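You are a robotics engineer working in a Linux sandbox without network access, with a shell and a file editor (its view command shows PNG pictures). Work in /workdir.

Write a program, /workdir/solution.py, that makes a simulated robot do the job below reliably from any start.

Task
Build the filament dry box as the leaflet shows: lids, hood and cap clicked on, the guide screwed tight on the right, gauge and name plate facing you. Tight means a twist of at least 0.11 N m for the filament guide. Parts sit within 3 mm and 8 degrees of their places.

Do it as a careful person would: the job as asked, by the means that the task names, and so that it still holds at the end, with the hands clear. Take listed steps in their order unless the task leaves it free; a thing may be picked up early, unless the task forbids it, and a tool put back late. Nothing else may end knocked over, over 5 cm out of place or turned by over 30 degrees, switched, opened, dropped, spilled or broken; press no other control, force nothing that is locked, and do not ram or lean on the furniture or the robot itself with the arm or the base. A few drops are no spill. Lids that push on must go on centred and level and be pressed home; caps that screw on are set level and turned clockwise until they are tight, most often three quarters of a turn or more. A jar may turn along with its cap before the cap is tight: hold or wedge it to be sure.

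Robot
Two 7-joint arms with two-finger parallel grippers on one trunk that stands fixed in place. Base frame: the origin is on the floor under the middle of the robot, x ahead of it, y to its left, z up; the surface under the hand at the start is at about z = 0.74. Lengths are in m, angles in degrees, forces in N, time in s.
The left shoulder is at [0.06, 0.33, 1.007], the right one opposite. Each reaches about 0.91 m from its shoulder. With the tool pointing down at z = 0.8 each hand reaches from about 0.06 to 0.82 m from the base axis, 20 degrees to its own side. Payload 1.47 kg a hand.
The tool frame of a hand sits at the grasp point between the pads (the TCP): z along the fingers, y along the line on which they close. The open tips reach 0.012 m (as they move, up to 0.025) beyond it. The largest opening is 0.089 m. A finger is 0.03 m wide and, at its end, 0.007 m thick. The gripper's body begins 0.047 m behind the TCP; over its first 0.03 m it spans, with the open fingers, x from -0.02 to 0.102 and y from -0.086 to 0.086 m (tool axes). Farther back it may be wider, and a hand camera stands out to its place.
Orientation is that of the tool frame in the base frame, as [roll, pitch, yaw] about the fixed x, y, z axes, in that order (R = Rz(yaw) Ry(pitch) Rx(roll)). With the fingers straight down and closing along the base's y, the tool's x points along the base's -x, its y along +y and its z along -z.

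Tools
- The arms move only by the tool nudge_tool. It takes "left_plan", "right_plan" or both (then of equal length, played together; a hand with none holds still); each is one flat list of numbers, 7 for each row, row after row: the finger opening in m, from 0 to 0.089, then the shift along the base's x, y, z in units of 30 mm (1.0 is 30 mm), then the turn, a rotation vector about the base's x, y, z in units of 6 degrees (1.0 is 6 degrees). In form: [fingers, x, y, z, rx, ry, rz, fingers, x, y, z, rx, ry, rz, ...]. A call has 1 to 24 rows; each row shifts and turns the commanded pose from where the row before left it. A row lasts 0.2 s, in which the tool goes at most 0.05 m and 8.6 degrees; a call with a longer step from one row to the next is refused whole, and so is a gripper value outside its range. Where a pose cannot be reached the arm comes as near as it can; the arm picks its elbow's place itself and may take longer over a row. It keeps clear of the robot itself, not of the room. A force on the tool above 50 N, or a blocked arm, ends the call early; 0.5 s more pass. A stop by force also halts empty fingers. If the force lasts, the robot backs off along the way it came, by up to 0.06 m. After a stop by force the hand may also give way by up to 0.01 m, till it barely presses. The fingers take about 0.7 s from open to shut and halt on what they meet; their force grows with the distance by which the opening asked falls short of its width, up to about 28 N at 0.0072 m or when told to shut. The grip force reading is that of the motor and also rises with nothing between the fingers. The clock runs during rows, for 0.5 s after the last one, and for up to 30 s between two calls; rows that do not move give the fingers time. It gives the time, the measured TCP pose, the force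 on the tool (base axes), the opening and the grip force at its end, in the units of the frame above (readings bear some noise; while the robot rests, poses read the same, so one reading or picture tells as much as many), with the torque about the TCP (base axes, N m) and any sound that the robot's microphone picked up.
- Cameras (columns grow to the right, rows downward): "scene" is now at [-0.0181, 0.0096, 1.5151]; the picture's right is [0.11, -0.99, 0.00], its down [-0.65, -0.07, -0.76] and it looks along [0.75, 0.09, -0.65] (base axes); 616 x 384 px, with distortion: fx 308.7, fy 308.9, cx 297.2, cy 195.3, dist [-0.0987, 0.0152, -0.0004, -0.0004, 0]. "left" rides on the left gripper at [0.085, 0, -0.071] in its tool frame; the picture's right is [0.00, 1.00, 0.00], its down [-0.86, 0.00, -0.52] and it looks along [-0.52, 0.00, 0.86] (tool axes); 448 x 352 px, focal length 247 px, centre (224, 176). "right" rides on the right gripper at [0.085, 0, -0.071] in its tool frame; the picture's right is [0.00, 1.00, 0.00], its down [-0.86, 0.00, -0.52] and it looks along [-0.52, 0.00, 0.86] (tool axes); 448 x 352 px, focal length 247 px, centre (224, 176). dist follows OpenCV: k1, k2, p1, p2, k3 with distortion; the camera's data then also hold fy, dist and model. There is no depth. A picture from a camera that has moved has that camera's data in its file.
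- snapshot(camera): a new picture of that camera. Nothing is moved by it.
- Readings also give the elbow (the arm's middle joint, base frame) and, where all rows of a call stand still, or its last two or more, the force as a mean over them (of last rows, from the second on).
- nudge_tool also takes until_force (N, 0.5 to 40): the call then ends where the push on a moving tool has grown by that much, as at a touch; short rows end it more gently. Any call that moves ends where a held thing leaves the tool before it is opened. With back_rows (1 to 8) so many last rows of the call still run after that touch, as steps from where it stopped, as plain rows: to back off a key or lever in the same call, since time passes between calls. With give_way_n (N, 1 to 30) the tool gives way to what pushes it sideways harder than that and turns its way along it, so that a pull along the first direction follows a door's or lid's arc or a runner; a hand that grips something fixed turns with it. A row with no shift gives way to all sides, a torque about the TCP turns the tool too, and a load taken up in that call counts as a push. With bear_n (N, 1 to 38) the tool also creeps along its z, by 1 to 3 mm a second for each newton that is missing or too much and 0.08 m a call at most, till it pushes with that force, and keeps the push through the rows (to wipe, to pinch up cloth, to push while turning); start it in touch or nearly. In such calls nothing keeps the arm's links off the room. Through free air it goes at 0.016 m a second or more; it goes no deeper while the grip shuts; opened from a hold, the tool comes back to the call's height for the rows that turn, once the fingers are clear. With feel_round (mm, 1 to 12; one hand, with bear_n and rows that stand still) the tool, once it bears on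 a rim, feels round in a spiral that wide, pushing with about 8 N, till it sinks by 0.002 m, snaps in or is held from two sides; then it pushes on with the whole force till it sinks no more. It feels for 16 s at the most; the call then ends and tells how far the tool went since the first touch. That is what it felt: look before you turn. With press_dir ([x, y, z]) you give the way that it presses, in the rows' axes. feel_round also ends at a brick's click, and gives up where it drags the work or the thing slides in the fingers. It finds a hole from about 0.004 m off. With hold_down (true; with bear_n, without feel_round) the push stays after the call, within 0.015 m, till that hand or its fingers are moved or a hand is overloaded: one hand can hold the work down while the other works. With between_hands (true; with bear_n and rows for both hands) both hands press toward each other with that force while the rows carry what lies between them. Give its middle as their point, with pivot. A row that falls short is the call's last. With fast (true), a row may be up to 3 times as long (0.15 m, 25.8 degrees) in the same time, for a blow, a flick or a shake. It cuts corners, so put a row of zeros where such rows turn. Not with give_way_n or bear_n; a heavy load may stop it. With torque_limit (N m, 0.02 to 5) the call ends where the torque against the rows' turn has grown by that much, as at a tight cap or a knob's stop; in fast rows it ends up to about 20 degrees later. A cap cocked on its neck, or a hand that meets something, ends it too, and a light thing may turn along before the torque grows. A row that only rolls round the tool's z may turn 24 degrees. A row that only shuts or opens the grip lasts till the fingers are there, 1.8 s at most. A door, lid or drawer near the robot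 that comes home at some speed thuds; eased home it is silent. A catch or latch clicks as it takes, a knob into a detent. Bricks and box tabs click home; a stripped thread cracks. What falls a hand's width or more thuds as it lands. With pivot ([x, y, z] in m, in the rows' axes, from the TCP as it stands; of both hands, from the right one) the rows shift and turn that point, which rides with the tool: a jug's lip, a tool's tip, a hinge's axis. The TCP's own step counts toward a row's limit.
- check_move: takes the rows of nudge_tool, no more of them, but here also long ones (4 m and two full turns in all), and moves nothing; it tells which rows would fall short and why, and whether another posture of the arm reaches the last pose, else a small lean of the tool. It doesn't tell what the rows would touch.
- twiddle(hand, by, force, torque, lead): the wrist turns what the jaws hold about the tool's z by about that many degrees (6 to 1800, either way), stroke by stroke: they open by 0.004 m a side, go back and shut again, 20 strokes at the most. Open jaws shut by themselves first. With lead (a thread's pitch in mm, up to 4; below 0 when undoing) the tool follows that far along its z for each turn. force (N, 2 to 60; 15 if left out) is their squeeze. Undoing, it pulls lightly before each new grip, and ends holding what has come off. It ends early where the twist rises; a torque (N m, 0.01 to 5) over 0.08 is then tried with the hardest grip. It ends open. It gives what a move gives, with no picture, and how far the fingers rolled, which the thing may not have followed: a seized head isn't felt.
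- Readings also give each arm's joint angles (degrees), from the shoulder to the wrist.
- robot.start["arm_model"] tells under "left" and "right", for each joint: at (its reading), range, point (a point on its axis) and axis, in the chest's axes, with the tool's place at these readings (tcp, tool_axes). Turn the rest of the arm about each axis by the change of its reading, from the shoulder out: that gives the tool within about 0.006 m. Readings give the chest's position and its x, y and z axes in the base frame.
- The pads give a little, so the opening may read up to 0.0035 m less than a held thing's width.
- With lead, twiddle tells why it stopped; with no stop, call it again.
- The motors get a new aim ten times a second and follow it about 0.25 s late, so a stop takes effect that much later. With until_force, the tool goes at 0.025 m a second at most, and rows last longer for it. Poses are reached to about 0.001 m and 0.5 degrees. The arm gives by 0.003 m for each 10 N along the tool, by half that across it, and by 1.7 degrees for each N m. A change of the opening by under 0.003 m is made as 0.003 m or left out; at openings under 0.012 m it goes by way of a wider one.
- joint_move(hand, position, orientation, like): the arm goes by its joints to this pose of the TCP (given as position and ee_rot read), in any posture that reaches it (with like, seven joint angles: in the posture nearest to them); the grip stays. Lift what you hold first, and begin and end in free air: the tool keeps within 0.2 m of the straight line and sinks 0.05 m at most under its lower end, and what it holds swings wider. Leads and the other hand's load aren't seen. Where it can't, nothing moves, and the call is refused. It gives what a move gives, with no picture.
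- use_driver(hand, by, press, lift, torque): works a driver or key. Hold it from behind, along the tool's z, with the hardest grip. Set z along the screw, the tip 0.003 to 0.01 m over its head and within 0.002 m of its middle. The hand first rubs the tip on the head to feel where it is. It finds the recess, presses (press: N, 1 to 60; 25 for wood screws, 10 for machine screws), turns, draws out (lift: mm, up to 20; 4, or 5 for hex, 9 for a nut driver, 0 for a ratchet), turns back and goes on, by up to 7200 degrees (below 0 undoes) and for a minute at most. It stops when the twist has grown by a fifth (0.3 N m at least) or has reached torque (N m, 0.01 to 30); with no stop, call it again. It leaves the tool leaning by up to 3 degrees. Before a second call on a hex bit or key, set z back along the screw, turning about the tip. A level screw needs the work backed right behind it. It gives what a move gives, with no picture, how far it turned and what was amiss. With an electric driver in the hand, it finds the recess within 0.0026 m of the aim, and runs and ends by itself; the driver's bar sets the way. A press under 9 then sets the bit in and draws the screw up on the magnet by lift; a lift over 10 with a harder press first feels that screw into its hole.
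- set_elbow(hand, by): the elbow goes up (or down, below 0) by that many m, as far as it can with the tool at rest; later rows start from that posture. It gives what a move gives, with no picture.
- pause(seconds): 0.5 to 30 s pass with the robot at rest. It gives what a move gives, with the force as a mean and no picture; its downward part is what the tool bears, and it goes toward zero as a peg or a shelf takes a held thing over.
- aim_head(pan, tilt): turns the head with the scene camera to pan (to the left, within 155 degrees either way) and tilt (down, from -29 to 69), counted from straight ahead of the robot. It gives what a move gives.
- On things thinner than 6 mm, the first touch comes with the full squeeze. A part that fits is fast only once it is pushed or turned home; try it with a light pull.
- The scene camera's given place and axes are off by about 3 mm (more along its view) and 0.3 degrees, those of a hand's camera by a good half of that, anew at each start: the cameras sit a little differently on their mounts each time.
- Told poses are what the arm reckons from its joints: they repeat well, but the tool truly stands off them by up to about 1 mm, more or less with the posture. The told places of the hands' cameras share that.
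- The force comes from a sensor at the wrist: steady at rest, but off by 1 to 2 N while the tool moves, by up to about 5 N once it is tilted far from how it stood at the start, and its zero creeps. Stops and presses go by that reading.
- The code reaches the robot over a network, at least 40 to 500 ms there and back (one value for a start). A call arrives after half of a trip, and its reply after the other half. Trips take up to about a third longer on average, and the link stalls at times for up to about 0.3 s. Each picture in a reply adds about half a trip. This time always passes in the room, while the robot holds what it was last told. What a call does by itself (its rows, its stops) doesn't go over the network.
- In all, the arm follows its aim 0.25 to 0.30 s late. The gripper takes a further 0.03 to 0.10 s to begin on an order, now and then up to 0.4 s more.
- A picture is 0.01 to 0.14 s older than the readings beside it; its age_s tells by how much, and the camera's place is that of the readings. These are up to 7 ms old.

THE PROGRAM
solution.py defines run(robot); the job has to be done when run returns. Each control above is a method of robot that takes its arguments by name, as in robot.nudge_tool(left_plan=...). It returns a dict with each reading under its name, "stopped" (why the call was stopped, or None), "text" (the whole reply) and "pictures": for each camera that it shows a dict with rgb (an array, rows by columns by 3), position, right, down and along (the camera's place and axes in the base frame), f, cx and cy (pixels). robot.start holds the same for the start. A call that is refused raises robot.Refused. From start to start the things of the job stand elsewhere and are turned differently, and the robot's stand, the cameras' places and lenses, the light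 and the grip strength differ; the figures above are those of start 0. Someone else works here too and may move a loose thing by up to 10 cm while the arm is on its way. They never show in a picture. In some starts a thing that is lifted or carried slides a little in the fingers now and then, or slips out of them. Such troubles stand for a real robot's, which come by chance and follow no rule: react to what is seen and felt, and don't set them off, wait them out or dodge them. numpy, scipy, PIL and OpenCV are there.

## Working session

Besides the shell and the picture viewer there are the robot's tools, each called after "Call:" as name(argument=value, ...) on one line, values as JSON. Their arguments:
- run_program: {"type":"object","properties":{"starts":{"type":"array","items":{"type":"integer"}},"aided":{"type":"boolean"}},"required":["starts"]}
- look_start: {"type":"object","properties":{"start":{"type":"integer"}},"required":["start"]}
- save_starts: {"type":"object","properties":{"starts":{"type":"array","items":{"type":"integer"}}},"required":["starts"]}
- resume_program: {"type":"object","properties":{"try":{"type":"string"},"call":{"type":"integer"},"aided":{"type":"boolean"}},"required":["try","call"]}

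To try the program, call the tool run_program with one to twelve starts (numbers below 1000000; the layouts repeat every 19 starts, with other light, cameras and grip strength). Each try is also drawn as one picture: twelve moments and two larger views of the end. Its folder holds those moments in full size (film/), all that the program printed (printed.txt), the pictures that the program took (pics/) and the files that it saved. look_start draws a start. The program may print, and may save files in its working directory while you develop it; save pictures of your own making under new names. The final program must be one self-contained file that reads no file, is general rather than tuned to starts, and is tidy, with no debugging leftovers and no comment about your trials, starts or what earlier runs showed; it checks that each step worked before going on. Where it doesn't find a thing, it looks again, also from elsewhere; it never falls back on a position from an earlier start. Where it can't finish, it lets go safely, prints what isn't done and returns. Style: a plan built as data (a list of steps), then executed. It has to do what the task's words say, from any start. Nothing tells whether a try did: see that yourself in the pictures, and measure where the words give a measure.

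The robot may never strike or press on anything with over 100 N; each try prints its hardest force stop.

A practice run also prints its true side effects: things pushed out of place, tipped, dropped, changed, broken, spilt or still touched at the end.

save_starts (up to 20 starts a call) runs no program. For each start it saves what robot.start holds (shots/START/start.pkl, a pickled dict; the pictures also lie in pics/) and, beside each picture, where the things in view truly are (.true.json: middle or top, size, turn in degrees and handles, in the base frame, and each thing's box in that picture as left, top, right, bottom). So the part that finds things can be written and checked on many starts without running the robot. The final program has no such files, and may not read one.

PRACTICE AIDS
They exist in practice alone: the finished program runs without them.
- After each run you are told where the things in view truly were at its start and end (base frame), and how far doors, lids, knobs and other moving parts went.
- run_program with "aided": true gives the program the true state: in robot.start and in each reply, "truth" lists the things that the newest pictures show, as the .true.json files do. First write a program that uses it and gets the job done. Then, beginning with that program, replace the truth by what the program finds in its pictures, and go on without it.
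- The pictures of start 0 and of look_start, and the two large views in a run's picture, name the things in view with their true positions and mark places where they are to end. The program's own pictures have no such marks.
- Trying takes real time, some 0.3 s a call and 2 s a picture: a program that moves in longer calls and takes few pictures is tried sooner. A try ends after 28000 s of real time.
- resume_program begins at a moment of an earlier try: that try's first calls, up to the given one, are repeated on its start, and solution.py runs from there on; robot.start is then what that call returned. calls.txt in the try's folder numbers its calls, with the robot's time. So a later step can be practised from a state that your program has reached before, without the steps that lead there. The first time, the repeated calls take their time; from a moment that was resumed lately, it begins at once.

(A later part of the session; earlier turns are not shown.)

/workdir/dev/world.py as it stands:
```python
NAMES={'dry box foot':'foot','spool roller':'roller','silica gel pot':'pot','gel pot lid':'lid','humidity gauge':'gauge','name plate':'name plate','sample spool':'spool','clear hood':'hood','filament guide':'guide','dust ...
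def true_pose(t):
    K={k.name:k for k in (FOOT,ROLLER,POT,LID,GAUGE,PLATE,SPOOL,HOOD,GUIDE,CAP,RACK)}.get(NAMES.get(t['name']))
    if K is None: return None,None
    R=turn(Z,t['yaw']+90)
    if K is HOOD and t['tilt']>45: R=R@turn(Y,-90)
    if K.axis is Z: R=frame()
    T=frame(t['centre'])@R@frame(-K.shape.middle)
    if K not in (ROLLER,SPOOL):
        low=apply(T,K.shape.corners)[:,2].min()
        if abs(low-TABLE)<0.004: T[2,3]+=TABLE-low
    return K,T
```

View /tmp/s.png

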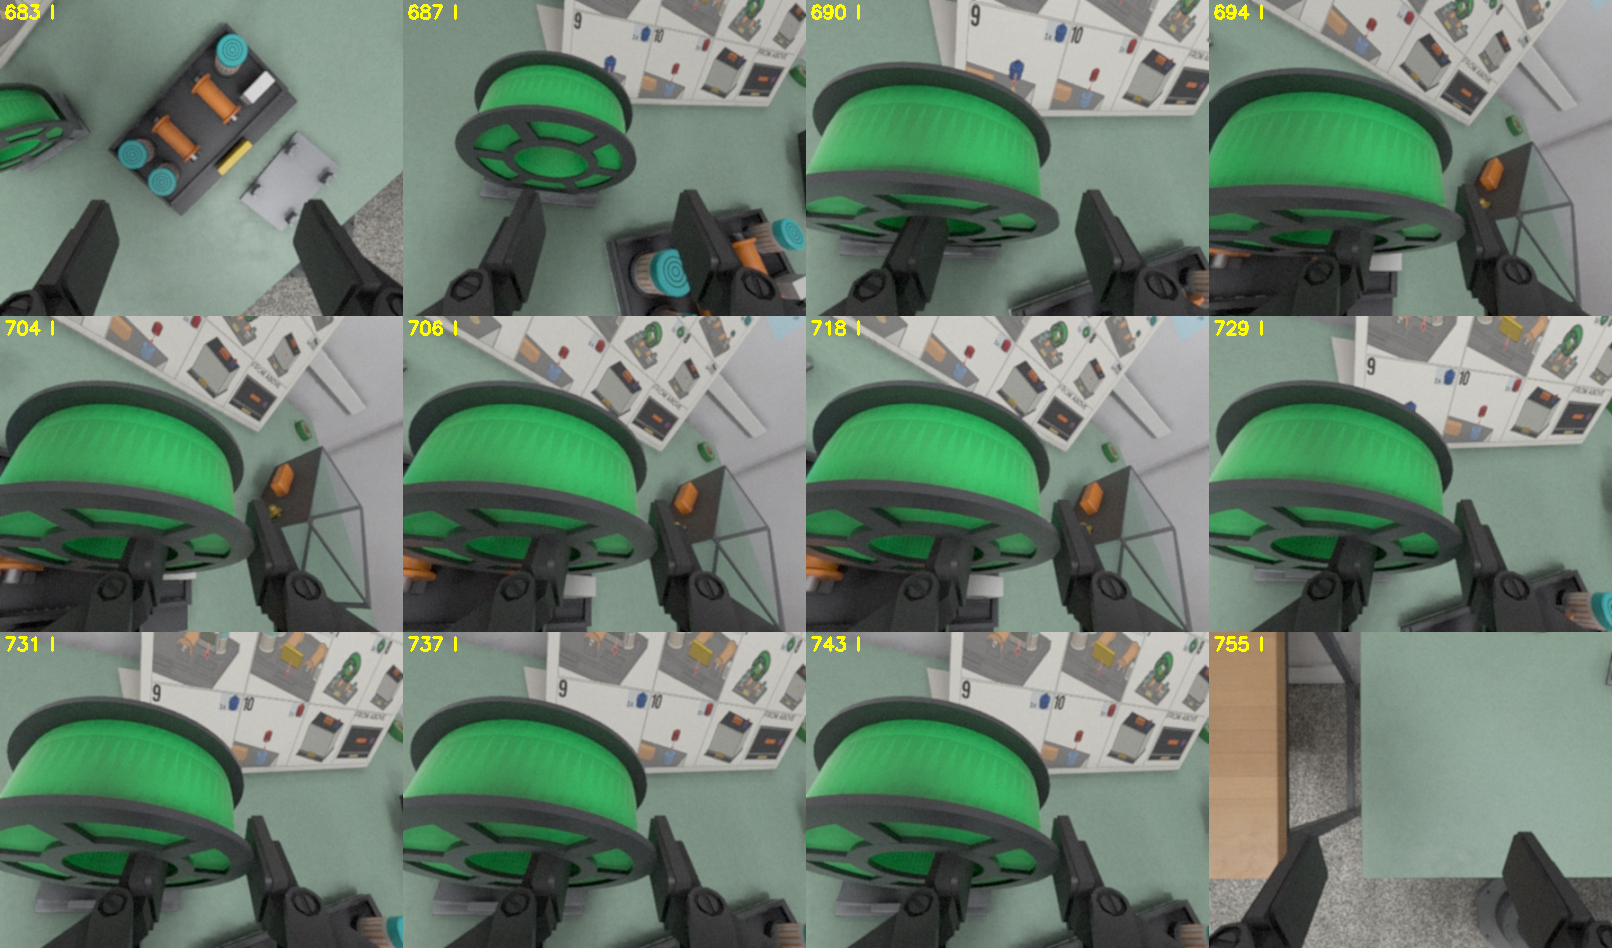

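```bash
cd /workdir; cat dev/build.sh; cat dev/aid.py; dev/build.sh dev/none.py; wc -l solution.py
```

```text
#!/bin/bash
cd /workdir
if [ -n "$1" ]; then cat src/*.py dev/world.py dev/aid.py "$@" > solution.py; else cat src/*.py > solution.py; fi
python3 -m py_compile solution.py && wc -l solution.py

# ================================================================ development aids
import pickle,time,sys,traceback,base64,zlib,types
np.set_printoptions(precision=1,suppress=True,linewidth=200)
LOG=dict(n=0,last=[],t=0,all=[],h='left',fits=[],drop=None,finds=[]); KINDS_BY={k.name:k for k in INVENTORY}; SAVE=True
def bright(im,g=0.6): return (255*(np.clip(im,0,255)/255.)**g).astype(np.uint8)
def overlay(view,items,pad=12,others=(),g=0.6,size=300):
    pts=[view.project(apply(T,o.points)) for o,T in ((Outline(view,shape,T,others),T) for shape,T in items) if len(o.points)]
    uv=np.vstack(pts) if pts else np.array([[0,0],[447,351]])
    a=np.maximum(uv.min(0)-pad,0).astype(int); b=np.minimum(uv.max(0)+pad,view.rgb.shape[1::-1]).astype(int); zoom=size/max(b-a)
    im=cv2.resize(bright(view.rgb[a[1]:b[1],a[0]:b[0],::-1],g),None,fx=zoom,fy=zoom,interpolation=cv2.INTER_CUBIC)
    for u in (uv-a+0.5)*zoom-0.5: cv2.circle(im,(int(u[0]*16),int(u[1]*16)),11,(255,0,255),-1,cv2.LINE_AA,4)
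    return im
class Spy:
    def __init__(s,r): s._r=r; s.start=r.start; s.Refused=r.Refused; LOG['last']=r.start.get('truth',[])
    def __getattr__(s,name):
        def f(**k):
            fake=False
            if LOG['drop'] is not None and name=='nudge_tool':
                key=[a for a in k if a.endswith('_plan')][0]; rows=np.reshape(k[key],(-1,7)); i=min(int(LOG['drop']*(len(rows)-3)),len(rows)-3); LOG['drop']=None
                rows=rows[:i+4]; rows[i:,0]=min(OPEN,rows[0,0]+0.03); k[key]=rows.ravel().tolist(); fake=True; LOG['arm'].opening=rows[-1,0]
            LOG['n']+=1; r=getattr(s._r,name)(**k)
            if fake: r={**r,'stopped':'FAKE DROP'}
            if name=='snapshot': LOG['last']=r.get('truth',[]); LOG['all']=(LOG['all']+[LOG['last']])[-11:]; return r
            h=k.get('hand') or ('left' if 'left_plan' in k else 'right' if 'right_plan' in k else None); LOG['t']=r['time_s']
            st=('STOP' if 'as much as was asked' in r['stopped'] else '!!'+r['stopped'][:200]) if r['stopped'] else ''
            if h: LOG['h']=h
            h=LOG.get('h','left')
            print(f"   #{LOG['n']} {name[:5]} {h[0]} t{r['time_s']:.0f} p",np.array(r[h+'_position'])*1000,'F',r[h+'_force'],'M',r[h+'_torque'],'g',r[h+'_finger_gap'],r[h+'_finger_force'],st,'HEARD '+str(r['heard']) if 'heard' in r else '','q',np.round(r[h+'_joint angles']).astype(int))
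            return r
        return f
def off(kind,T,truth=None):
    c=[(np.linalg.norm(t['centre']-apply(T,kind.shape.middle)),i,t) for i,t in enumerate(truth or LOG['last']) if NAMES.get(t['name'])==kind.parts[0].name]
    if not c: return ''
    t=min(c)[2]; K,U=true_pose(t); tilt=angle_between(T[:3,:3]@(X if kind.axis is X else Z),Z)
    return f"err {(apply(T,kind.shape.middle)-t['centre'])*1000} tilt {t['tilt']}/{tilt:.0f}"+('' if kind.axis is Z else f" yaw {wrap(heading(T[:3,1])-heading(U[:3,1]),180 if kind.axis is X or kind is RACK else 360):.1f}")
def pack(v): return dict(rgb=np.clip(np.rint(v.rgb),0,255).astype(np.uint8),T=v.T,K=v.K,dist=v.dist,fingers=[(max(s.T[1,3]-s.half[1] for s in sh.solids[::4])*2,T) for sh,T in v.blockers])
def world(job): return [(t.kind.name,t.T,{a:b for a,b in t.__dict__.items() if a not in('kind','T')}) for t in job.things]
def around(cls,name):
    def deco(f):
        g=getattr(cls,name); setattr(cls,name,lambda self,*a,**k:f(types.MethodType(g,self),self,*a,**k))
    return deco
@around(Fitter,'best')
def _(g,self): fit=g(); LOG['fits']=LOG['fits'][-1:]+[fit]; return fit
def seen(self,what,thing,arm,view,fit,ref,extra=''):
    n=LOG['n']; k=thing.kind; T=fit.plain if what=='locate' else fit.T
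    print(f" #{n} {what} {k.name} moved",(T[:3,3]-ref[:3,3])*1000,twist_between(ref,T),f"s{fit.score:.2f}/{fit.share:.2f} L{likeness([self.sight(thing,arm,view)],k.shape,T):.2f}",off(k,T),extra)
    cv2.imwrite(f'{n:03d}_{what}_{k.name[:4]}.jpg',overlay(view,[(k.shape,T)],others=self.bodies(thing) if what=='locate' else ()))
    if SAVE: pickle.dump(dict(view=pack(view),pose=T,ref=ref,truth=LOG['last'],things=world(self),i=self.things.index(thing),table=arm.table),open(f'{n:03d}_{what}_{k.name[:4]}.pkl','wb'))
@around(Bench,'locate')
def _(g,self,thing,arm,view,*a):
    try: return g(thing,arm,view,*a)
    finally: seen(self,'locate',thing,arm,view,LOG['fits'][-1],thing.T)
@around(Bench,'locate_held')
def _(g,self,thing,arm,view,grip):
    r=g(thing,arm,view,grip); slid=LOG['fits'][-1].T is thing.T
    seen(self,'held',thing,arm,view,LOG['fits'][-1 if slid else -2],arm.pose@grip,'SLID' if slid else ''); return r
@around(Job,'plan')
def _(g,self,thing,goal,bodies):
    t=time.process_time(); r=g(thing,goal,bodies); k=thing.kind; t=time.process_time()-t
    if not r: print(f" #{LOG['n']} plan {k.name} NONE cpu {t:.0f}",thing.centre*1000); save_state(self); return r
    h=r.pick.hold; print(f" #{LOG['n']} plan {k.name} {h.hand[0]}{[x is h.grasp for x in k.grasps+k.spare+list(k.hauls)].index(True)} lean {angle_between(h.tool[:3,2],-Z):.0f}/{angle_between(r.place.hold.tool[:3,2],-Z):.0f} open {r.pick.opening:.3f}/{r.place.opening:.3f} q",h.q.round().astype(int),'to',r.goal[:3,3]*1000,'' if r.goal is goal else f'VIA tilt {angle_between(r.goal[:3,2],Z):.0f}',f'cpu {t:.0f}'); return r
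@around(Arm,'lower')
def _(g,self,*a,**k): r=g(*a,**k); print(f" #{LOG['n']} down left {r*1000:.1f}"); return r
@around(Job,'confirm')
def _(g,self,thing,arm,step):
    try: return g(thing,arm,step)
    finally: print(f" #{LOG['n']} result {thing.kind.name}",(inverse(self.foot.T)@thing.T)[:3,3]*1000,thing.seat)
@around(Bench,'read_face')
def _(g,self,thing,*a,**k):
    T=thing.T; g(thing,*a,**k); print(f" #{LOG['n']} face {thing.kind.name} marked {thing.faced} turned",twist_between(T,thing.T),off(thing.kind,thing.T))
@around(Search,'best')
def _(g,self,count):
    LOG['sights']=self.sights
    for T in g(count): print(f" #{LOG['n']} found {self.kind.name} m0",apply(T,self.kind.shape.middle)*1000,off(self.kind,T,sum(LOG['all'][-len(self.sights):],[]))); yield T
def tables(job,sights): return [job.arms['left'].table if s.hand=='left' else job.arms['right'].table for s in sights if hasattr(s,'hand')]
@around(Patches,'__init__')
def _(g,self,view,table): g(view,table); self.table=table
@around(Bench,'examine')
def _(g,self,thing):
    print(f" #{LOG['n']} examine {thing.kind.name}"); ref=thing.T; LOG['sights']=[]
    try: g(thing)
    finally:
        S=LOG['sights']; n=LOG['n']
        if S:
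            pickle.dump(dict(views=[pack(s.view) for s in S],tables=[s.table for s in S],truth=sum(LOG['all'][-len(S):],[]),things=world(self),i=self.things.index(thing),ref=ref),open(f'exam_{n:03d}_{thing.kind.name[:4]}.pkl','wb'))
            ims=[overlay(s.view,[(thing.kind.shape,thing.T)],20,self.bodies(thing),size=200) for s in S]
            cv2.imwrite(f'exam_{n:03d}_{thing.kind.name[:4]}.jpg',np.hstack([cv2.copyMakeBorder(i,0,201-i.shape[0],0,201-i.shape[1],0) for i in ims]))
@around(Bench,'take_stock')
def _(g,self,sights):
    pickle.dump(dict(views=[pack(s.view) for s in sights],tables=[s.table for s in sights],truth=sum(LOG['all'],[]),things=world(self)),open(f'survey_{LOG["n"]:03d}.pkl','wb'))
    t=time.process_time(); before=[x for x in self.things if x.seat]; g(sights)
    print(f" #{LOG['n']} stock cpu {time.process_time()-t:.0f} foot",off(FOOT,self.foot.T,sum(LOG['all'],[])),'unsure',[x.kind.name for x in self.things if not x.sure and not x.seat],*['UNSEATED '+x.kind.name for x in before if x not in self.things],*['MISSING '+k.name for k,c in INVENTORY.items() if sum(x.kind is k for x in self.things)<c])
def stepped(g,self,step):
    self.arms['left'].load(); print('==',step.action,step.kind.name,LOG['n'],LOG['t'],f'cpu {time.process_time():.0f}'); save_state(self); return g(step)
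for _n in ('place','click','screw'): around(Job,_n)(stepped)
@around(Arm,'tighten')
def _(g,self,*a):
    r=g(*a); print('  stroke turned %.0f twist %.3f'%r,'zero',['%.2f'%a[3](x)[3] for x in np.linspace(0,a[1],5)])
    if globals().pop('FAKE_JAM',0): return r[0],0.3
    return r
def save_state(job):
    st={a:b for a,b in job.robot.start.items() if a!='truth'}; st['pictures']={}
    open(f'state_{LOG["n"]:03d}.pkl','wb').write(zlib.compress(pickle.dumps(dict(start=st,n=LOG['n'],things=world(job),fx=[T for _,T in job.holders],ground=job.ground.__dict__,surveys=job.surveys,lost=job.lids_lost,arms={h:(a.mount,a.opening,a.table) for h,a in job.arms.items()}))))
def make_things(L):
    out=[]
    for n,T,*r in L:
        T=frame(T[:3,3],Rotation.from_matrix(T[:3,:3]).as_matrix()); t=Thing(KINDS_BY[n],T,True); out.append(t)
        if len(r)==1: t.__dict__.update(r[0])
        else: t.seat,t.fast=r[:2]; t.faced|=r[2]
    return out
def restore(blob,robot=None):
    d=pickle.loads(zlib.decompress(blob)); robot=robot or types.SimpleNamespace(start={}); now=robot.start; robot.start=d['start']; LOG['n']=globals().get('STATE_N',d['n'])
    job=Job(robot); job.arms['left'].state.update(now); job.surveys=d['surveys']; job.lids_lost=d.get('lost',0); job.things=make_things(d['things'])
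    job.ground=Ground.__new__(Ground); job.ground.__dict__.update(d['ground']); job.holders=[(SPOOL_HOLDER,T) for T in d['fx']]
    for h,(m,o,t) in d['arms'].items(): job.arms[h].mount,job.arms[h].opening,job.arms[h].table=m,o,t
    return job
def main(job):
    job.carry_out(PLAN); left=job.left(PLAN); print('LEFT',[(s.action,s.kind.name) for s in left]); print('LEFT',len(left),file=sys.__stdout__)
def run(robot):
    out=sys.stdout; sys.stdout=open('log.txt','w',buffering=1); robot=Spy(robot)
    try:
        if 'STATE' in globals():
            job=restore(base64.b64decode(STATE),robot)
            if not globals().get('RESURVEY'): job.survey=lambda:job.__dict__.pop('survey'); job.back_off=lambda:job.__dict__.pop('back_off')
        else: job=Job(robot)
        main(job)
    except Exception: traceback.print_exc(file=sys.stdout); print(traceback.format_exc()[-300:],file=out)
    finally: sys.stdout=out
2245 solution.py
2245 solution.py
```

```bash
cd /workdir; cat src/e_view.py; sed -n 1,268p src/e_work.py
```

```text
# ---------------------------------------------------------------- pictures

class View:
    """A picture, its camera's frame (right, down, along) and what blocks its sight."""

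    def __init__(self, picture):
        self.T = frame(picture["position"], np.array([picture["right"], picture["down"], picture["along"]]).T)
        self.blockers = []
        self.rgb = cv2.GaussianBlur(np.asarray(picture["rgb"], np.float32), (0, 0), 0.6)
        self.K = np.array([[picture["f"], 0, picture["cx"] - 0.5],
                           [0, picture.get("fy", picture["f"]), picture["cy"] - 0.5], [0, 0, 1]])
        self.dist = np.array(picture.get("dist", np.zeros(5)), float)

    def moved(self, T, blockers=()):
        view = copy.copy(self)
        view.T, view.blockers = T, list(blockers)
        return view

    @property
    def eye(self):
        return self.T[:3, 3]

    def project(self, points):
        c = apply(inverse(self.T), np.atleast_2d(points))
        n = c[:, :2] / np.maximum(c[:, 2:], 1e-3)
        r2 = np.minimum((n ** 2).sum(axis=1, keepdims=True), 3.0)
        return n * (1 + self.dist[0] * r2 + self.dist[1] * r2 ** 2) * np.diag(self.K)[:2] + self.K[:2, 2]

    def on_level(self, pixels, z):
        """Where the rays through these pixels meet the level z."""
        n = cv2.undistortPoints(np.array(pixels, float).reshape(-1, 1, 2), self.K, self.dist)[:, 0]
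        rays = np.c_[n, np.ones(len(n))] @ self.T[:3, :3].T
        return self.eye + rays * (z - self.eye[2]) / np.minimum(rays[:, 2:], -1e-3)

    def shows(self, points, others=(), border=3):
        """Which points are inside the picture and not behind a hand or one of `others`."""
        points = np.atleast_2d(points)
        uv = self.project(points)
        seen = ((uv >= border) & (uv < np.array(self.rgb.shape[1::-1]) - 1 - border)).all(axis=1)
        for shape, T in self.blockers:
            seen &= ~shape.hides(T, self.eye, points, 0.0012)
        for shape, T in others:
            seen &= ~shape.hides(T, self.eye, points, 0.0002)
        return seen

    def colours(self, uv, image=None):
        image = self.rgb if image is None else image
        uv = np.asarray(uv, np.float32)
        flat = uv.reshape(-1, uv.shape[-2], 2)
        values = cv2.remap(image, flat[..., 0], flat[..., 1], cv2.INTER_LINEAR, borderMode=cv2.BORDER_REPLICATE)
        return values.reshape(uv.shape[:-1] + image.shape[2:])


class Outline:
    """The edges of a shape that a view can see, in the shape's own frame."""

    def __init__(self, view, shape, T, others):
        depth = np.linalg.norm(apply(T, shape.middle) - view.eye)
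        points, along = shape.edges(T, view.eye, 2.5 * depth / view.K[0, 0])
        whole = np.ones(len(points), bool) if shape.clear else ~shape.hides(T, view.eye, points, -0.0002)
        keep = whole & view.shows(points, others)
        self.view, self.share = view, keep.sum() / max(whole.sum(), 1)
        self.points, self.along = apply(inverse(T), points[keep]), along[keep] @ T[:3, :3]


class Profile:
    """The contrast found across each edge point of an outline at one pose."""

    TICK = 0.5

    def __init__(self, outline, T, span):
        self.view = view = outline.view
        self.points = apply(T, outline.points)
        self.offsets = np.arange(-span, span + self.TICK / 2, self.TICK)
        self.uv = view.project(self.points)
        tangent = unit(view.project(apply(T, outline.points + 1e-4 * outline.along)) - self.uv)
        self.normal = tangent[:, ::-1] * [1, -1]
        across = self.uv[:, None] + self.normal[:, None] * np.r_[-span - 0.5, self.offsets, span + 0.5][:, None]
        colour = sum(view.colours(across + k * tangent[:, None]) for k in (-1, 0, 1)) / 3
        level = ndimage.uniform_filter1d(colour.mean(axis=2), 13, axis=1)[:, 1:-1]
        self.contrast = np.linalg.norm(colour[:, 2:] - colour[:, :-2], axis=2) / (level + 25)
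        self.merit = self.contrast ** 2 / (self.contrast ** 2 + 0.08 ** 2)

    def slopes(self, moves):
        """Pixels across the edge for one unit of each move."""
        return np.stack([((self.view.project(apply(m(0.01), self.points)) - self.uv) * self.normal).sum(axis=1) * 100
                         for m in moves], axis=1)

    def nearest_edge(self, width):
        """Offset of the likeliest edge across each point, and its weight."""
        c = self.contrast
        peak = (c[:, 1:-1] >= c[:, :-2]) & (c[:, 1:-1] > c[:, 2:])
        score = peak * np.sqrt(c[:, 1:-1]) * np.exp(-0.5 * (self.offsets[1:-1] / width) ** 2)
        rows, k = np.arange(len(c)), score.argmax(axis=1) + 1
        a, b, d = c[rows, k - 1], c[rows, k], c[rows, k + 1]
        offset = self.offsets[k] + self.TICK * np.clip(0.5 * (a - d) / np.minimum(a - 2 * b + d, -1e-9), -0.5, 0.5)
        return offset, self.merit[rows, k] * (score.max(axis=1) > 0)


def slide(axis, reach):
    """A freedom of a fit: a shift along an axis, of about `reach` metres."""
    return lambda centre: lambda u: frame(np.asarray(axis) * reach * u)


def swivel(axis, reach):
    """A freedom of a fit: a turn about an axis through the thing, of about `reach` degrees."""
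    return lambda centre: lambda u: about(centre, axis, reach * u)


Fit = collections.namedtuple("Fit", "T plain score share")


class Fitter:
    """Moves a shape within its freedoms until its edges lie on those of the views.

    Only the `wide` freedoms are searched; the `narrow` ones just take up what is left.
    """

    def __init__(self, views, shape, T, wide, narrow=(), others=()):
        self.views, self.shape, self.start, self.others, self.wide = views, shape, T, others, len(wide)
        self.moves = [freedom(apply(T, shape.middle)) for freedom in (*wide, *narrow)]

    def pose(self, amounts):
        return functools.reduce(lambda T, pair: pair[0](pair[1]) @ T, zip(self.moves, amounts), self.start)

    def outlines(self, amounts):
        found = [Outline(view, self.shape, self.pose(amounts), self.others) for view in self.views]
        return [outline for outline in found if len(outline.points) >= 8]

    def peaks(self, outlines, amounts, scale, count):
        """The best few places on a grid round `amounts`."""
        profiles = [Profile(outline, self.pose(amounts), 9 + int(20 * scale ** 2)) for outline in outlines]
        slopes = np.vstack([p.slopes(self.moves[:self.wide]) for p in profiles])
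        ticks = int(min(15, 2500 ** (1 / self.wide))) | 1
        grid = scale * np.array(list(itertools.product(np.linspace(-1, 1, ticks), repeat=self.wide)))
        coarse = scale * np.sqrt((slopes ** 2).mean(axis=0)).max() / (ticks - 1) / Profile.TICK
        merit = ndimage.gaussian_filter1d(np.vstack([p.merit for p in profiles]), max(0.7 * coarse, 0.5), axis=1)
        some = np.arange(0, len(merit), 1 + len(merit) // 500)
        index = np.rint(grid @ slopes[some].T / Profile.TICK + merit.shape[1] // 2).astype(int)
        score = merit[some, np.clip(index, 0, merit.shape[1] - 1)].mean(axis=1)
        top = ndimage.maximum_filter(score.reshape([ticks] * self.wide), 3).ravel() == score
        return [amounts + np.pad(grid[k], (0, len(amounts) - self.wide)) for k in np.argsort(-score * top)[:count]]

    def polish(self, outlines, amounts):
        for width in (2.0, 1.3, 1.0, 0.8):
            profiles = [Profile(outline, self.pose(amounts), 5) for outline in outlines]
            offset, weight = np.hstack([p.nearest_edge(width) for p in profiles])
            slopes, step = np.vstack([p.slopes(self.moves) for p in profiles]), 0 * amounts
            for _ in range(4):
                w = weight / (1 + ((offset - slopes @ step) / (0.7 * width)) ** 2) ** 2
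                step = np.linalg.solve(slopes.T @ (slopes * w[:, None]) + 4 * np.eye(len(step)),
                                       slopes.T @ (w * offset) - 4 * amounts)
            amounts = amounts + step
        offset, weight = np.hstack([Profile(o, self.pose(amounts), 3).nearest_edge(1.0) for o in outlines])
        return float(np.mean(weight * np.exp(-offset ** 2))), amounts

    def best(self):
        """The pose, the same by the wide freedoms alone, the share of edges that found contrast, and that in sight."""
        none = np.zeros(len(self.moves))
        first, found = self.outlines(none), []
        for rough in [none] + (self.peaks(first, none, 1.0, 2) if first else []):
            outlines = first if rough is none else self.outlines(rough)
            if outlines:
                starts = [none] * (rough is none) + self.peaks(outlines, rough, 0.3, 2)
                found += [self.polish(outlines, amounts) for amounts in starts]
        amounts = max(found, key=lambda f: f[0] * (1 - 0.03 * f[1] @ f[1]), default=(0, none))[1]
        outlines = self.outlines(amounts)
        if not outlines:
            return Fit(self.start, self.start, 0.0, 0.0)
        score, amounts = self.polish(outlines, amounts)
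        return Fit(self.pose(amounts), self.pose(amounts[:self.wide]), score, max(outline.share for outline in outlines))


# ---------------------------------------------------------------- finding things by their colours

HUES = {RED: -4, ORANGE: -56, YELLOW: -82, GREEN: -149, TEAL: 180, BLUE: 135}
BARE_CHROMA = np.array([-0.18, -0.14])


def table_colour(views):
    """The logarithm of the table's colour in the pictures of one camera."""
    points = np.array([(x, y, TABLE) for x in np.arange(0.55, 0.9, 0.01) for y in np.arange(-0.5, 0.5, 0.01)])
    return np.median(np.vstack([np.log(view.colours(view.project(points)[:, None])[view.shows(points), 0] + 6)
                                for view in views]), axis=0)


class Patches:
    """A view sorted into colours. Things that have been found claim their pixels and hide what is lower."""

    def __init__(self, view, table):
        self.view = view
        light = np.log(view.rgb + 6) - table
        away = light[..., [0, 2]] - light[..., [1]]
        chroma, level = away + BARE_CHROMA, light.mean(axis=2)
        strength, unlike = np.linalg.norm(chroma, axis=2), np.linalg.norm(away, axis=2)
        hue = np.degrees(np.arctan2(chroma[..., 1:], chroma[..., :1]))
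        vivid, bare = (strength > 0.36) & (unlike > 0.25), (unlike < strength) & (level > -0.7)
        self.labels = np.select([vivid, bare, level > 0, level > -0.45],
                                [np.array(list(HUES))[np.abs(wrap(hue - list(HUES.values()))).argmin(axis=2)],
                                 BARE, WHITE, GREY], DARK).astype(np.uint16)
        self.cover = np.zeros(level.shape, np.float32)
        for shape, T in view.blockers:
            self.claim(shape, T, np.inf)

    def polygon(self, solid, T, origin=0):
        return cv2.convexHull(np.rint((self.view.project(apply(T, solid.corners)) - origin) * 16).astype(np.int32))

    def claim(self, shape, T, height=None):
        for solid in shape.solids:
            if (solid.colour or height) and apply(inverse(self.view.T) @ T, solid.T[:3, 3])[2] > 0.01:
                mask = cv2.fillConvexPoly(np.zeros(self.cover.shape, np.uint8), self.polygon(solid, T), 1, shift=4)
                mask = (cv2.dilate(mask, np.ones((7, 7))) > 0) & (bool(height) | (self.labels & solid.colour > 0))
                self.labels[mask] = 0
                self.cover[mask] = np.maximum(self.cover[mask], height or apply(T, solid.corners)[:, 2].max())

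    def mask(self, colour):
        return cv2.morphologyEx((self.labels & colour > 0).astype(np.uint8), cv2.MORPH_OPEN, np.ones((3, 3)))

    def blobs(self, colour, z, least):
        """Where the patches of a colour lie if they are at the level z, given their least area there."""
        _, _, stats, centres = cv2.connectedComponentsWithStats(self.mask(colour))
        points = self.view.on_level(centres, z)[1:]
        areas = stats[1:, cv2.CC_STAT_AREA] * ((points - self.view.eye) ** 2).sum(axis=1) / self.view.K[0, 0] ** 2
        return points[(areas > least) & (areas < 60 * least)]

    def compare(self, shape, T):
        """For each colour of a shape: the pixels that agree with it, those that could, and all of them."""
        uv = self.view.project(apply(T, shape.corners))
        low, high = np.floor(uv.min(axis=0)).astype(int) - 12, np.ceil(uv.max(axis=0)).astype(int) + 12
        a, b = np.maximum(low, 0), np.minimum(high, self.labels.shape[::-1])
        if (b - a < 13).any() or (high - low > 1500).any():
            return np.zeros((len(shape.colours), 3))
        drawn, eye = np.zeros((high - low)[::-1], np.uint16), apply(inverse(T), self.view.eye)
        allowed = drawn.copy()
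        for solid in sorted(shape.coloured, key=lambda solid: -abs(eye[2] - solid.T[2, 3])):
            polygon = self.polygon(solid, T, low)
            cv2.fillConvexPoly(drawn, polygon, solid.colour, shift=4)
            cv2.fillConvexPoly(allowed, polygon, solid.tints, shift=4)
        window, part = np.s_[a[1]:b[1], a[0]:b[0]], np.s_[a[1] - low[1]:b[1] - low[1], a[0] - low[0]:b[0] - low[0]]
        labels, plain = self.labels[window], self.cover[window] < apply(T, shape.middle)[2]
        agree, counts = labels & allowed[part] > 0, []
        for colour, tints in shape.colours.items():
            own = drawn == colour
            near = cv2.dilate(own[part].astype(np.uint8), np.ones((17, 17))) > 0
            counts.append(((own[part] & agree).sum(),
                           (own[part] & plain).sum() + (near & ~agree & (labels & tints > 0)).sum(), own.sum()))
        return np.array(counts, float)


def likeness(sights, shape, T):
    """How well a shape fills the patches of its colours, from 0 to 1."""
    counts = np.array([sight.compare(shape, T) for sight in sights])
    agree, could = (counts[..., :2] / (counts[..., 2:] + 10)).sum(axis=0).T
    return float(np.mean(agree / (could + 0.4)))


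def climb(sights, shape, T, shifts, turns, sizes=(4, 2, 1)):
    """Shifts and turns a shape along and about the given axes for as long as its likeness grows."""
    score = likeness(sights, shape, T)
    for size in sizes:
        for _ in range(8):
            before = score
            for axis, is_turn in [(a, False) for a in shifts] + [(a, True) for a in turns]:
                for sign in (size, -size):
                    step = sign * (0.001 + shape.radius / 50)
                    moved = (about(apply(T, shape.middle), axis, 3 * sign) if is_turn else frame(axis * step)) @ T
                    better = likeness(sights, shape, moved)
                    if better > score:
                        T, score = moved, better
                        break
            if score < before + 0.002:
                break
    return score, T


def hollowness(sights, T):
    """How clearly the views that face the cap's open end, if it lies like this, show a dark bore there."""
    rings = apply(T, np.vstack([circle(0, 0, 0, radius, radius / 4)[:, :3] for radius in (0.0042, 0.0071)]))
    views = [sight.view for sight in sights if angle_between(T[:3, 2], T[:3, 3] - sight.view.eye) < 68]
    shades = [view.colours(view.project(rings).reshape(2, -1, 2)).mean(axis=2) for view in views]
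    return sum(0.72 - np.median(bore / rim) for bore, rim in shades)


def nearest_sights(sights, point):
    showing = [sight for sight in sights if sight.view.shows(point)[0]]
    return sorted(showing, key=lambda sight: np.linalg.norm(sight.view.eye - point))[:4]


def apart(points):
    """The points, less those that lie close to an earlier one."""
    kept = []
    for point in points:
        if all(np.linalg.norm(point - other) > 0.02 for other in kept):
            kept.append(point)
    return kept


Find = collections.namedtuple("Find", "score T sights adrift")


class Search:
    """Finds things of one kind, first by the patches of their most telling colour and then by their edges.

    If they may have been `upset`, it looks for them in any pose.
    """

    def __init__(self, sights, kind, ground, bodies, upset):
        self.sights, self.kind, self.ground, self.bodies, self.upset = sights, kind, ground, bodies, upset
        self.colour = kind.shape.coloured[0].colour
        corners = np.vstack([solid.corners for solid in kind.shape.coloured if solid.colour == self.colour])
        self.mark, self.least = corners.mean(axis=0), np.prod(np.sort(np.ptp(corners, axis=0))[:2]) * 0.25

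    def at(self, point, attitudes, adrift):
        """The likeliest poses near those that put the telling colour at a point."""
        near, shape = nearest_sights(self.sights, point), self.kind.shape
        if not near:
            return []
        poses = [frame(point) @ frame(R=R[:3, :3]) @ frame(-self.mark) for R in attitudes]
        scores = np.array([likeness(near, shape, T) for T in poses])
        peaks = (scores >= np.roll(scores, 1)) & (scores >= np.roll(scores, -1)) & (scores > max(0.1, 0.6 * scores.max()))
        shifts, turns = ([X, Y, Z], [X, Y, Z]) if adrift else ([X, Y], [Z] * (len(poses) > 1))
        return [Find(*climb(near, shape, poses[k], shifts, turns), near, adrift)
                for k in np.argsort(-scores * peaks)[:min(2 + 2 * adrift, peaks.sum())]]

    def resting(self, rests):
        """Where such things may lie on the table."""
        for rest in rests:
            z, yaws = apply(rest, self.mark)[2], (0,) if self.kind.stands_round(rest) else self.kind.yaws
            points = np.vstack([sight.blobs(self.colour, z, self.least) for sight in self.sights])
            for point in apart(points[self.ground.is_open(points)]):
                yield from self.at(point, [turn(Z, yaw) @ rest for yaw in yaws], False)

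    def adrift(self):
        """Where such things may lie on or against others: at points that have their colour in most views."""
        heights = TABLE + np.arange(0.004, 0.2, 0.003)
        rays = [point + np.outer((heights - TABLE) / (sight.view.eye[2] - TABLE), sight.view.eye - point)
                for sight in self.sights for point in sight.blobs(self.colour, TABLE, self.least)]
        if not rays:
            return
        rays, agree, could = np.array(rays), 0, 0
        for sight in self.sights:
            uv, seen = sight.view.project(rays.reshape(-1, 3)), sight.view.shows(rays.reshape(-1, 3))
            mask = cv2.GaussianBlur(sight.mask(self.colour).astype(np.float32), (0, 0), 4)
            agree, could = agree + seen * sight.view.colours(uv.reshape(len(rays), -1, 2), mask).ravel(), could + seen
        votes = (agree / (could + 2)).reshape(len(rays), -1) * self.ground.is_open(rays)
        best = [rays[k, votes[k].argmax()] for k in np.argsort(-votes.max(axis=1)) if votes[k].max() > 0.2]
        spins = (0,) if self.kind.axis is not None else self.kind.yaws[::2]
        attitudes = [turn(Z, yaw) @ turn(Y, tilt) @ turn(Z, spin)
                     for spin in spins for tilt in range(15, 180, 30) for yaw in range(0, 360, 30)]
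        for point in apart(best)[:4]:
            yield from self.at(point, attitudes, True)

    def sharpened(self, find):
        """A find fitted to the edges, and scored by them and by how usual it is."""
        kind, T, views = self.kind, find.T, [sight.view for sight in find.sights[:4 if self.upset else 2]]
        if find.adrift:
            for reach in (1.0, 0.5):
                fit = Fitter(views, kind.shape, T, [slide(axis, 0.004 * reach) for axis in (X, Y, Z)],
                             [swivel(axis, 10 * reach) for axis in (X, Y, Z)], self.bodies).best()
                T = fit.T
        else:
            reach = 0.004 + kind.shape.radius / 12
            wide = [slide(X, reach), slide(Y, reach)] + [swivel(Z, 8)] * (not kind.stands_round(T))
            fit = Fitter(views, kind.shape, T, wide, others=self.bodies).best()
        odds = (0.95 + 0.05 * fit.T[2, 2]) * (0.85 if find.adrift else 1.0)
        return find._replace(score=np.sqrt(fit.score) * odds, T=kind.levelled(fit.T))

    def best(self, count):
        """The poses of up to `count` things, whose pixels it claims. A lid alone must not pass for a pot with its lid."""
        kind, finds = self.kind, []
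        others = [rest for rest in kind.rests if not any(np.allclose(rest, T) for T in kind.usual)]
        sources = (self.resting(kind.usual + others), self.adrift()) if self.upset else (self.resting(kind.usual),)
        for rough in sources if count else ():
            rough = sorted((f for f in rough if self.ground.is_open(apply(f.T, kind.shape.middle))), key=lambda f: -f.score)
            rough = [f for f in rough[:4 * count + 2] if f.score > max(0.2, 0.5 * rough[0].score)]
            rough += [f._replace(T=kind.end_for_end(f.T)) for f in rough[:2] if self.upset and kind is LID]
            finds += [self.sharpened(f) for f in rough]
        for _ in range(count):
            merit, T = max(((f.score * likeness(f.sights, kind.shape, f.T), f.T) for f in finds),
                           key=lambda pair: pair[0], default=(0, None))
            if merit < (0.37 if kind is JAR else 0.15):
                return
            for sight in self.sights:
                sight.claim(kind.shape, T)
            yield T


class Ground:
    """A map of the table: how far it goes, and how high the clutter stands that is no part of the job."""

    CELL, CORNER, SIZE = 0.01, np.array([0.2, -1.0]), (120, 200)
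    middle, radius = np.array([0.8, 0.0, TABLE]), 1.5

    def __init__(self, sights):
        self.cells = np.dstack([np.dstack(np.indices(self.SIZE)) * self.CELL + self.CORNER, np.full(self.SIZE, TABLE)])
        bare = cv2.morphologyEx((self.votes(sights, 0.0)[0] > 0).astype(np.uint8), cv2.MORPH_OPEN, np.ones((5, 5)))
        _, pieces, stats, _ = cv2.connectedComponentsWithStats(bare)
        rim = cv2.convexHull(cv2.findNonZero((pieces == 1 + stats[1:, cv2.CC_STAT_AREA].argmax()).astype(np.uint8)))
        self.table = cv2.fillConvexPoly(np.zeros(self.SIZE, np.uint8), rim, 1) > 0
        self.open, self.top = self.table, np.zeros(self.SIZE)

    def votes(self, sights, height):
        """How many views see bare table through each cell at this height, and how many see something unknown."""
        points, bare, unknown = self.cells.reshape(-1, 3) + height * Z, 0, 0
        for sight in sights:
            uv = np.rint(sight.view.project(points)).astype(int)
            inside = ((uv >= 0) & (uv < sight.labels.shape[::-1])).all(axis=1)
            labels = sight.labels[uv[:, 1] * inside, uv[:, 0] * inside] * inside
            bare, unknown = bare + (labels == BARE), unknown + (labels > BARE)
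        return bare.reshape(self.SIZE), unknown.reshape(self.SIZE)

    def shut_out_furniture(self, sights):
        """Rules out broad stretches where no table shows, like the leaflet with its pictures of the parts."""
        bare, unknown = self.votes(sights, 0.0)
        self.open = self.table & ~ndimage.binary_opening(((bare == 0) & (unknown > 0)) | ~self.table, np.ones((11, 11)))

    def add_clutter(self, sights, bodies):
        bare, unknown = self.votes(sights, 0.0)
        standing = ndimage.binary_erosion(self.table) & (bare == 0) & (unknown > 0)
        for shape, T in bodies:
            standing &= shape.clearance(T, self.cells) > 0.025
        standing = ndimage.binary_opening(standing, np.ones((3, 3)))
        for height in np.arange(0.02, 0.31, 0.02):
            self.top[ndimage.binary_dilation(standing, np.ones((3, 3)))] = TABLE + height
            standing &= self.votes(sights, height)[0] == 0

    def index(self, points):
        cell = np.clip(np.rint((points[..., :2] - self.CORNER) / self.CELL), 0, np.array(self.SIZE) - 1).astype(int)
        return cell[..., 0], cell[..., 1]

    def is_open(self, points):
        return self.open[self.index(points)]

    def clearance(self, _, points):
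        return points[..., 2] - self.top[self.index(points)]

    @staticmethod
    def hides(_, eye, points, grow):
        return np.zeros(len(points), bool)
```

Call:
run_program(starts=[181,177], aided=true)

```text
start 181: the program ran to its end; ended at 1189 s after 496 calls; force stops 0; side effects: none; picture: runs/049_start181/film.png
truly, at the start (base frame, m): spool roller middle [0.557, 0.01, 0.763], turned -84.0 degrees; spool roller middle [0.565, -0.06, 0.763], turned -84.0 degrees; silica gel pot middle [0.626, 0.396, 0.76], turned 157.0 degrees; silica gel pot middle [0.521, 0.2, 0.76], turned 170.0 degrees; silica gel pot middle [0.755, 0.176, 0.76], turned -165.0 degrees; humidity gauge middle [0.601, -0.175, 0.756], turned -96.0 degrees; name plate middle [0.523, -0.204, 0.752], turned -16.0 degrees; sample spool middle [0.839, 0.154, 0.806], turned -103.0 degrees; gel pot lid middle [0.53, 0.141, 0.745], turned -122.0 degrees; gel pot lid middle [0.722, 0.278, 0.745], turned -122.0 degrees; gel pot lid middle [0.56, 0.353, 0.745], turned -86.0 degrees; clear hood middle [0.771, -0.325, 0.789], turned 140.0 degrees; filament guide middle [0.594, -0.282, 0.755], turned -1.0 degrees; dust cap middle [0.572, -0.391, 0.748], turned 100.0 degrees; roller holder middle [0.561, -0.024, 0.751], turned -84.0 degrees; dry box foot middle [0.7, 0.0, 0.756], turned -90.0 degrees
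truly, at the end (base frame, m): spool roller middle [0.709, 0.032, 0.767], turned -90.0 degrees; spool roller middle [0.566, -0.065, 0.763], turned -83.0 degrees; silica gel pot middle [0.626, 0.396, 0.76], turned 157.0 degrees; silica gel pot middle [0.521, 0.2, 0.76], turned 170.0 degrees; silica gel pot middle [0.755, 0.176, 0.76], turned -165.0 degrees; humidity gauge middle [0.601, -0.175, 0.756], turned -96.0 degrees; name plate middle [0.523, -0.204, 0.752], turned -16.0 degrees; sample spool middle [0.839, 0.154, 0.806], turned -103.0 degrees; gel pot lid middle [0.53, 0.141, 0.745], turned -122.0 degrees; gel pot lid middle [0.722, 0.278, 0.745], turned -122.0 degrees; gel pot lid middle [0.56, 0.353, 0.745], turned -86.0 degrees; clear hood middle [0.771, -0.325, 0.789], turned 140.0 degrees; filament guide middle [0.594, -0.282, 0.755], turned -1.0 degrees; dust cap middle [0.572, -0.391, 0.748], turned 100.0 degrees
LEFT 20

start 177: the program ran to its end; ended at 1894 s after 908 calls; force stops 0; side effects: none; picture: runs/049_start177/film.png
truly, at the start (base frame, m): spool roller middle [0.489, 0.006, 0.763], turned -96.0 degrees; spool roller middle [0.481, -0.063, 0.763], turned -96.0 degrees; silica gel pot middle [0.552, 0.265, 0.76], turned -161.0 degrees; silica gel pot middle [0.831, 0.059, 0.76], turned 22.0 degrees; silica gel pot middle [0.574, 0.11, 0.76], turned -20.0 degrees; humidity gauge middle [0.464, -0.172, 0.756], turned -168.0 degrees; name plate middle [0.51, -0.135, 0.752], turned 171.0 degrees; sample spool middle [0.662, 0.2, 0.806], turned -87.0 degrees; gel pot lid middle [0.517, 0.091, 0.745], turned 104.0 degrees; gel pot lid middle [0.579, 0.198, 0.745], turned -173.0 degrees; gel pot lid middle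 [0.486, 0.296, 0.745], turned -152.0 degrees; clear hood middle [0.729, -0.308, 0.789], turned 159.0 degrees; filament guide middle [0.537, -0.191, 0.755], turned 107.0 degrees; dust cap middle [0.535, -0.274, 0.748], turned 13.0 degrees; roller holder middle [0.485, -0.028, 0.751], turned -96.0 degrees; spool holder middle [0.662, 0.2, 0.753], turned -87.0 degrees
truly, at the end (base frame, m): spool roller middle [0.66, -0.017, 0.767], turned -91.0 degrees; spool roller middle [0.659, -0.086, 0.767], turned -91.0 degrees; silica gel pot middle [0.638, 0.025, 0.77], turned -162.0 degrees; silica gel pot middle [0.68, -0.129, 0.77], turned 7.0 degrees; humidity gauge middle [0.633, -0.126, 0.766], turned -91.0 degrees; name plate middle [0.593, -0.051, 0.762], turned -90.0 degrees; sample spool middle [0.659, -0.052, 0.827], turned -91.0 degrees; gel pot lid middle [0.682, 0.025, 0.79], turned 88.0 degrees; gel pot lid middle [0.68, -0.129, 0.79], turned 141.0 degrees; gel pot lid middle [0.638, 0.025, 0.79], turned 177.0 degrees; clear hood middle [0.659, -0.052, 0.836], turned -91.0 degrees; filament guide middle [0.658, -0.124, 0.917], turned 120.0 degrees; dust cap middle [0.658, -0.124, 0.932], turned 12.0 degrees
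LEFT 0
```

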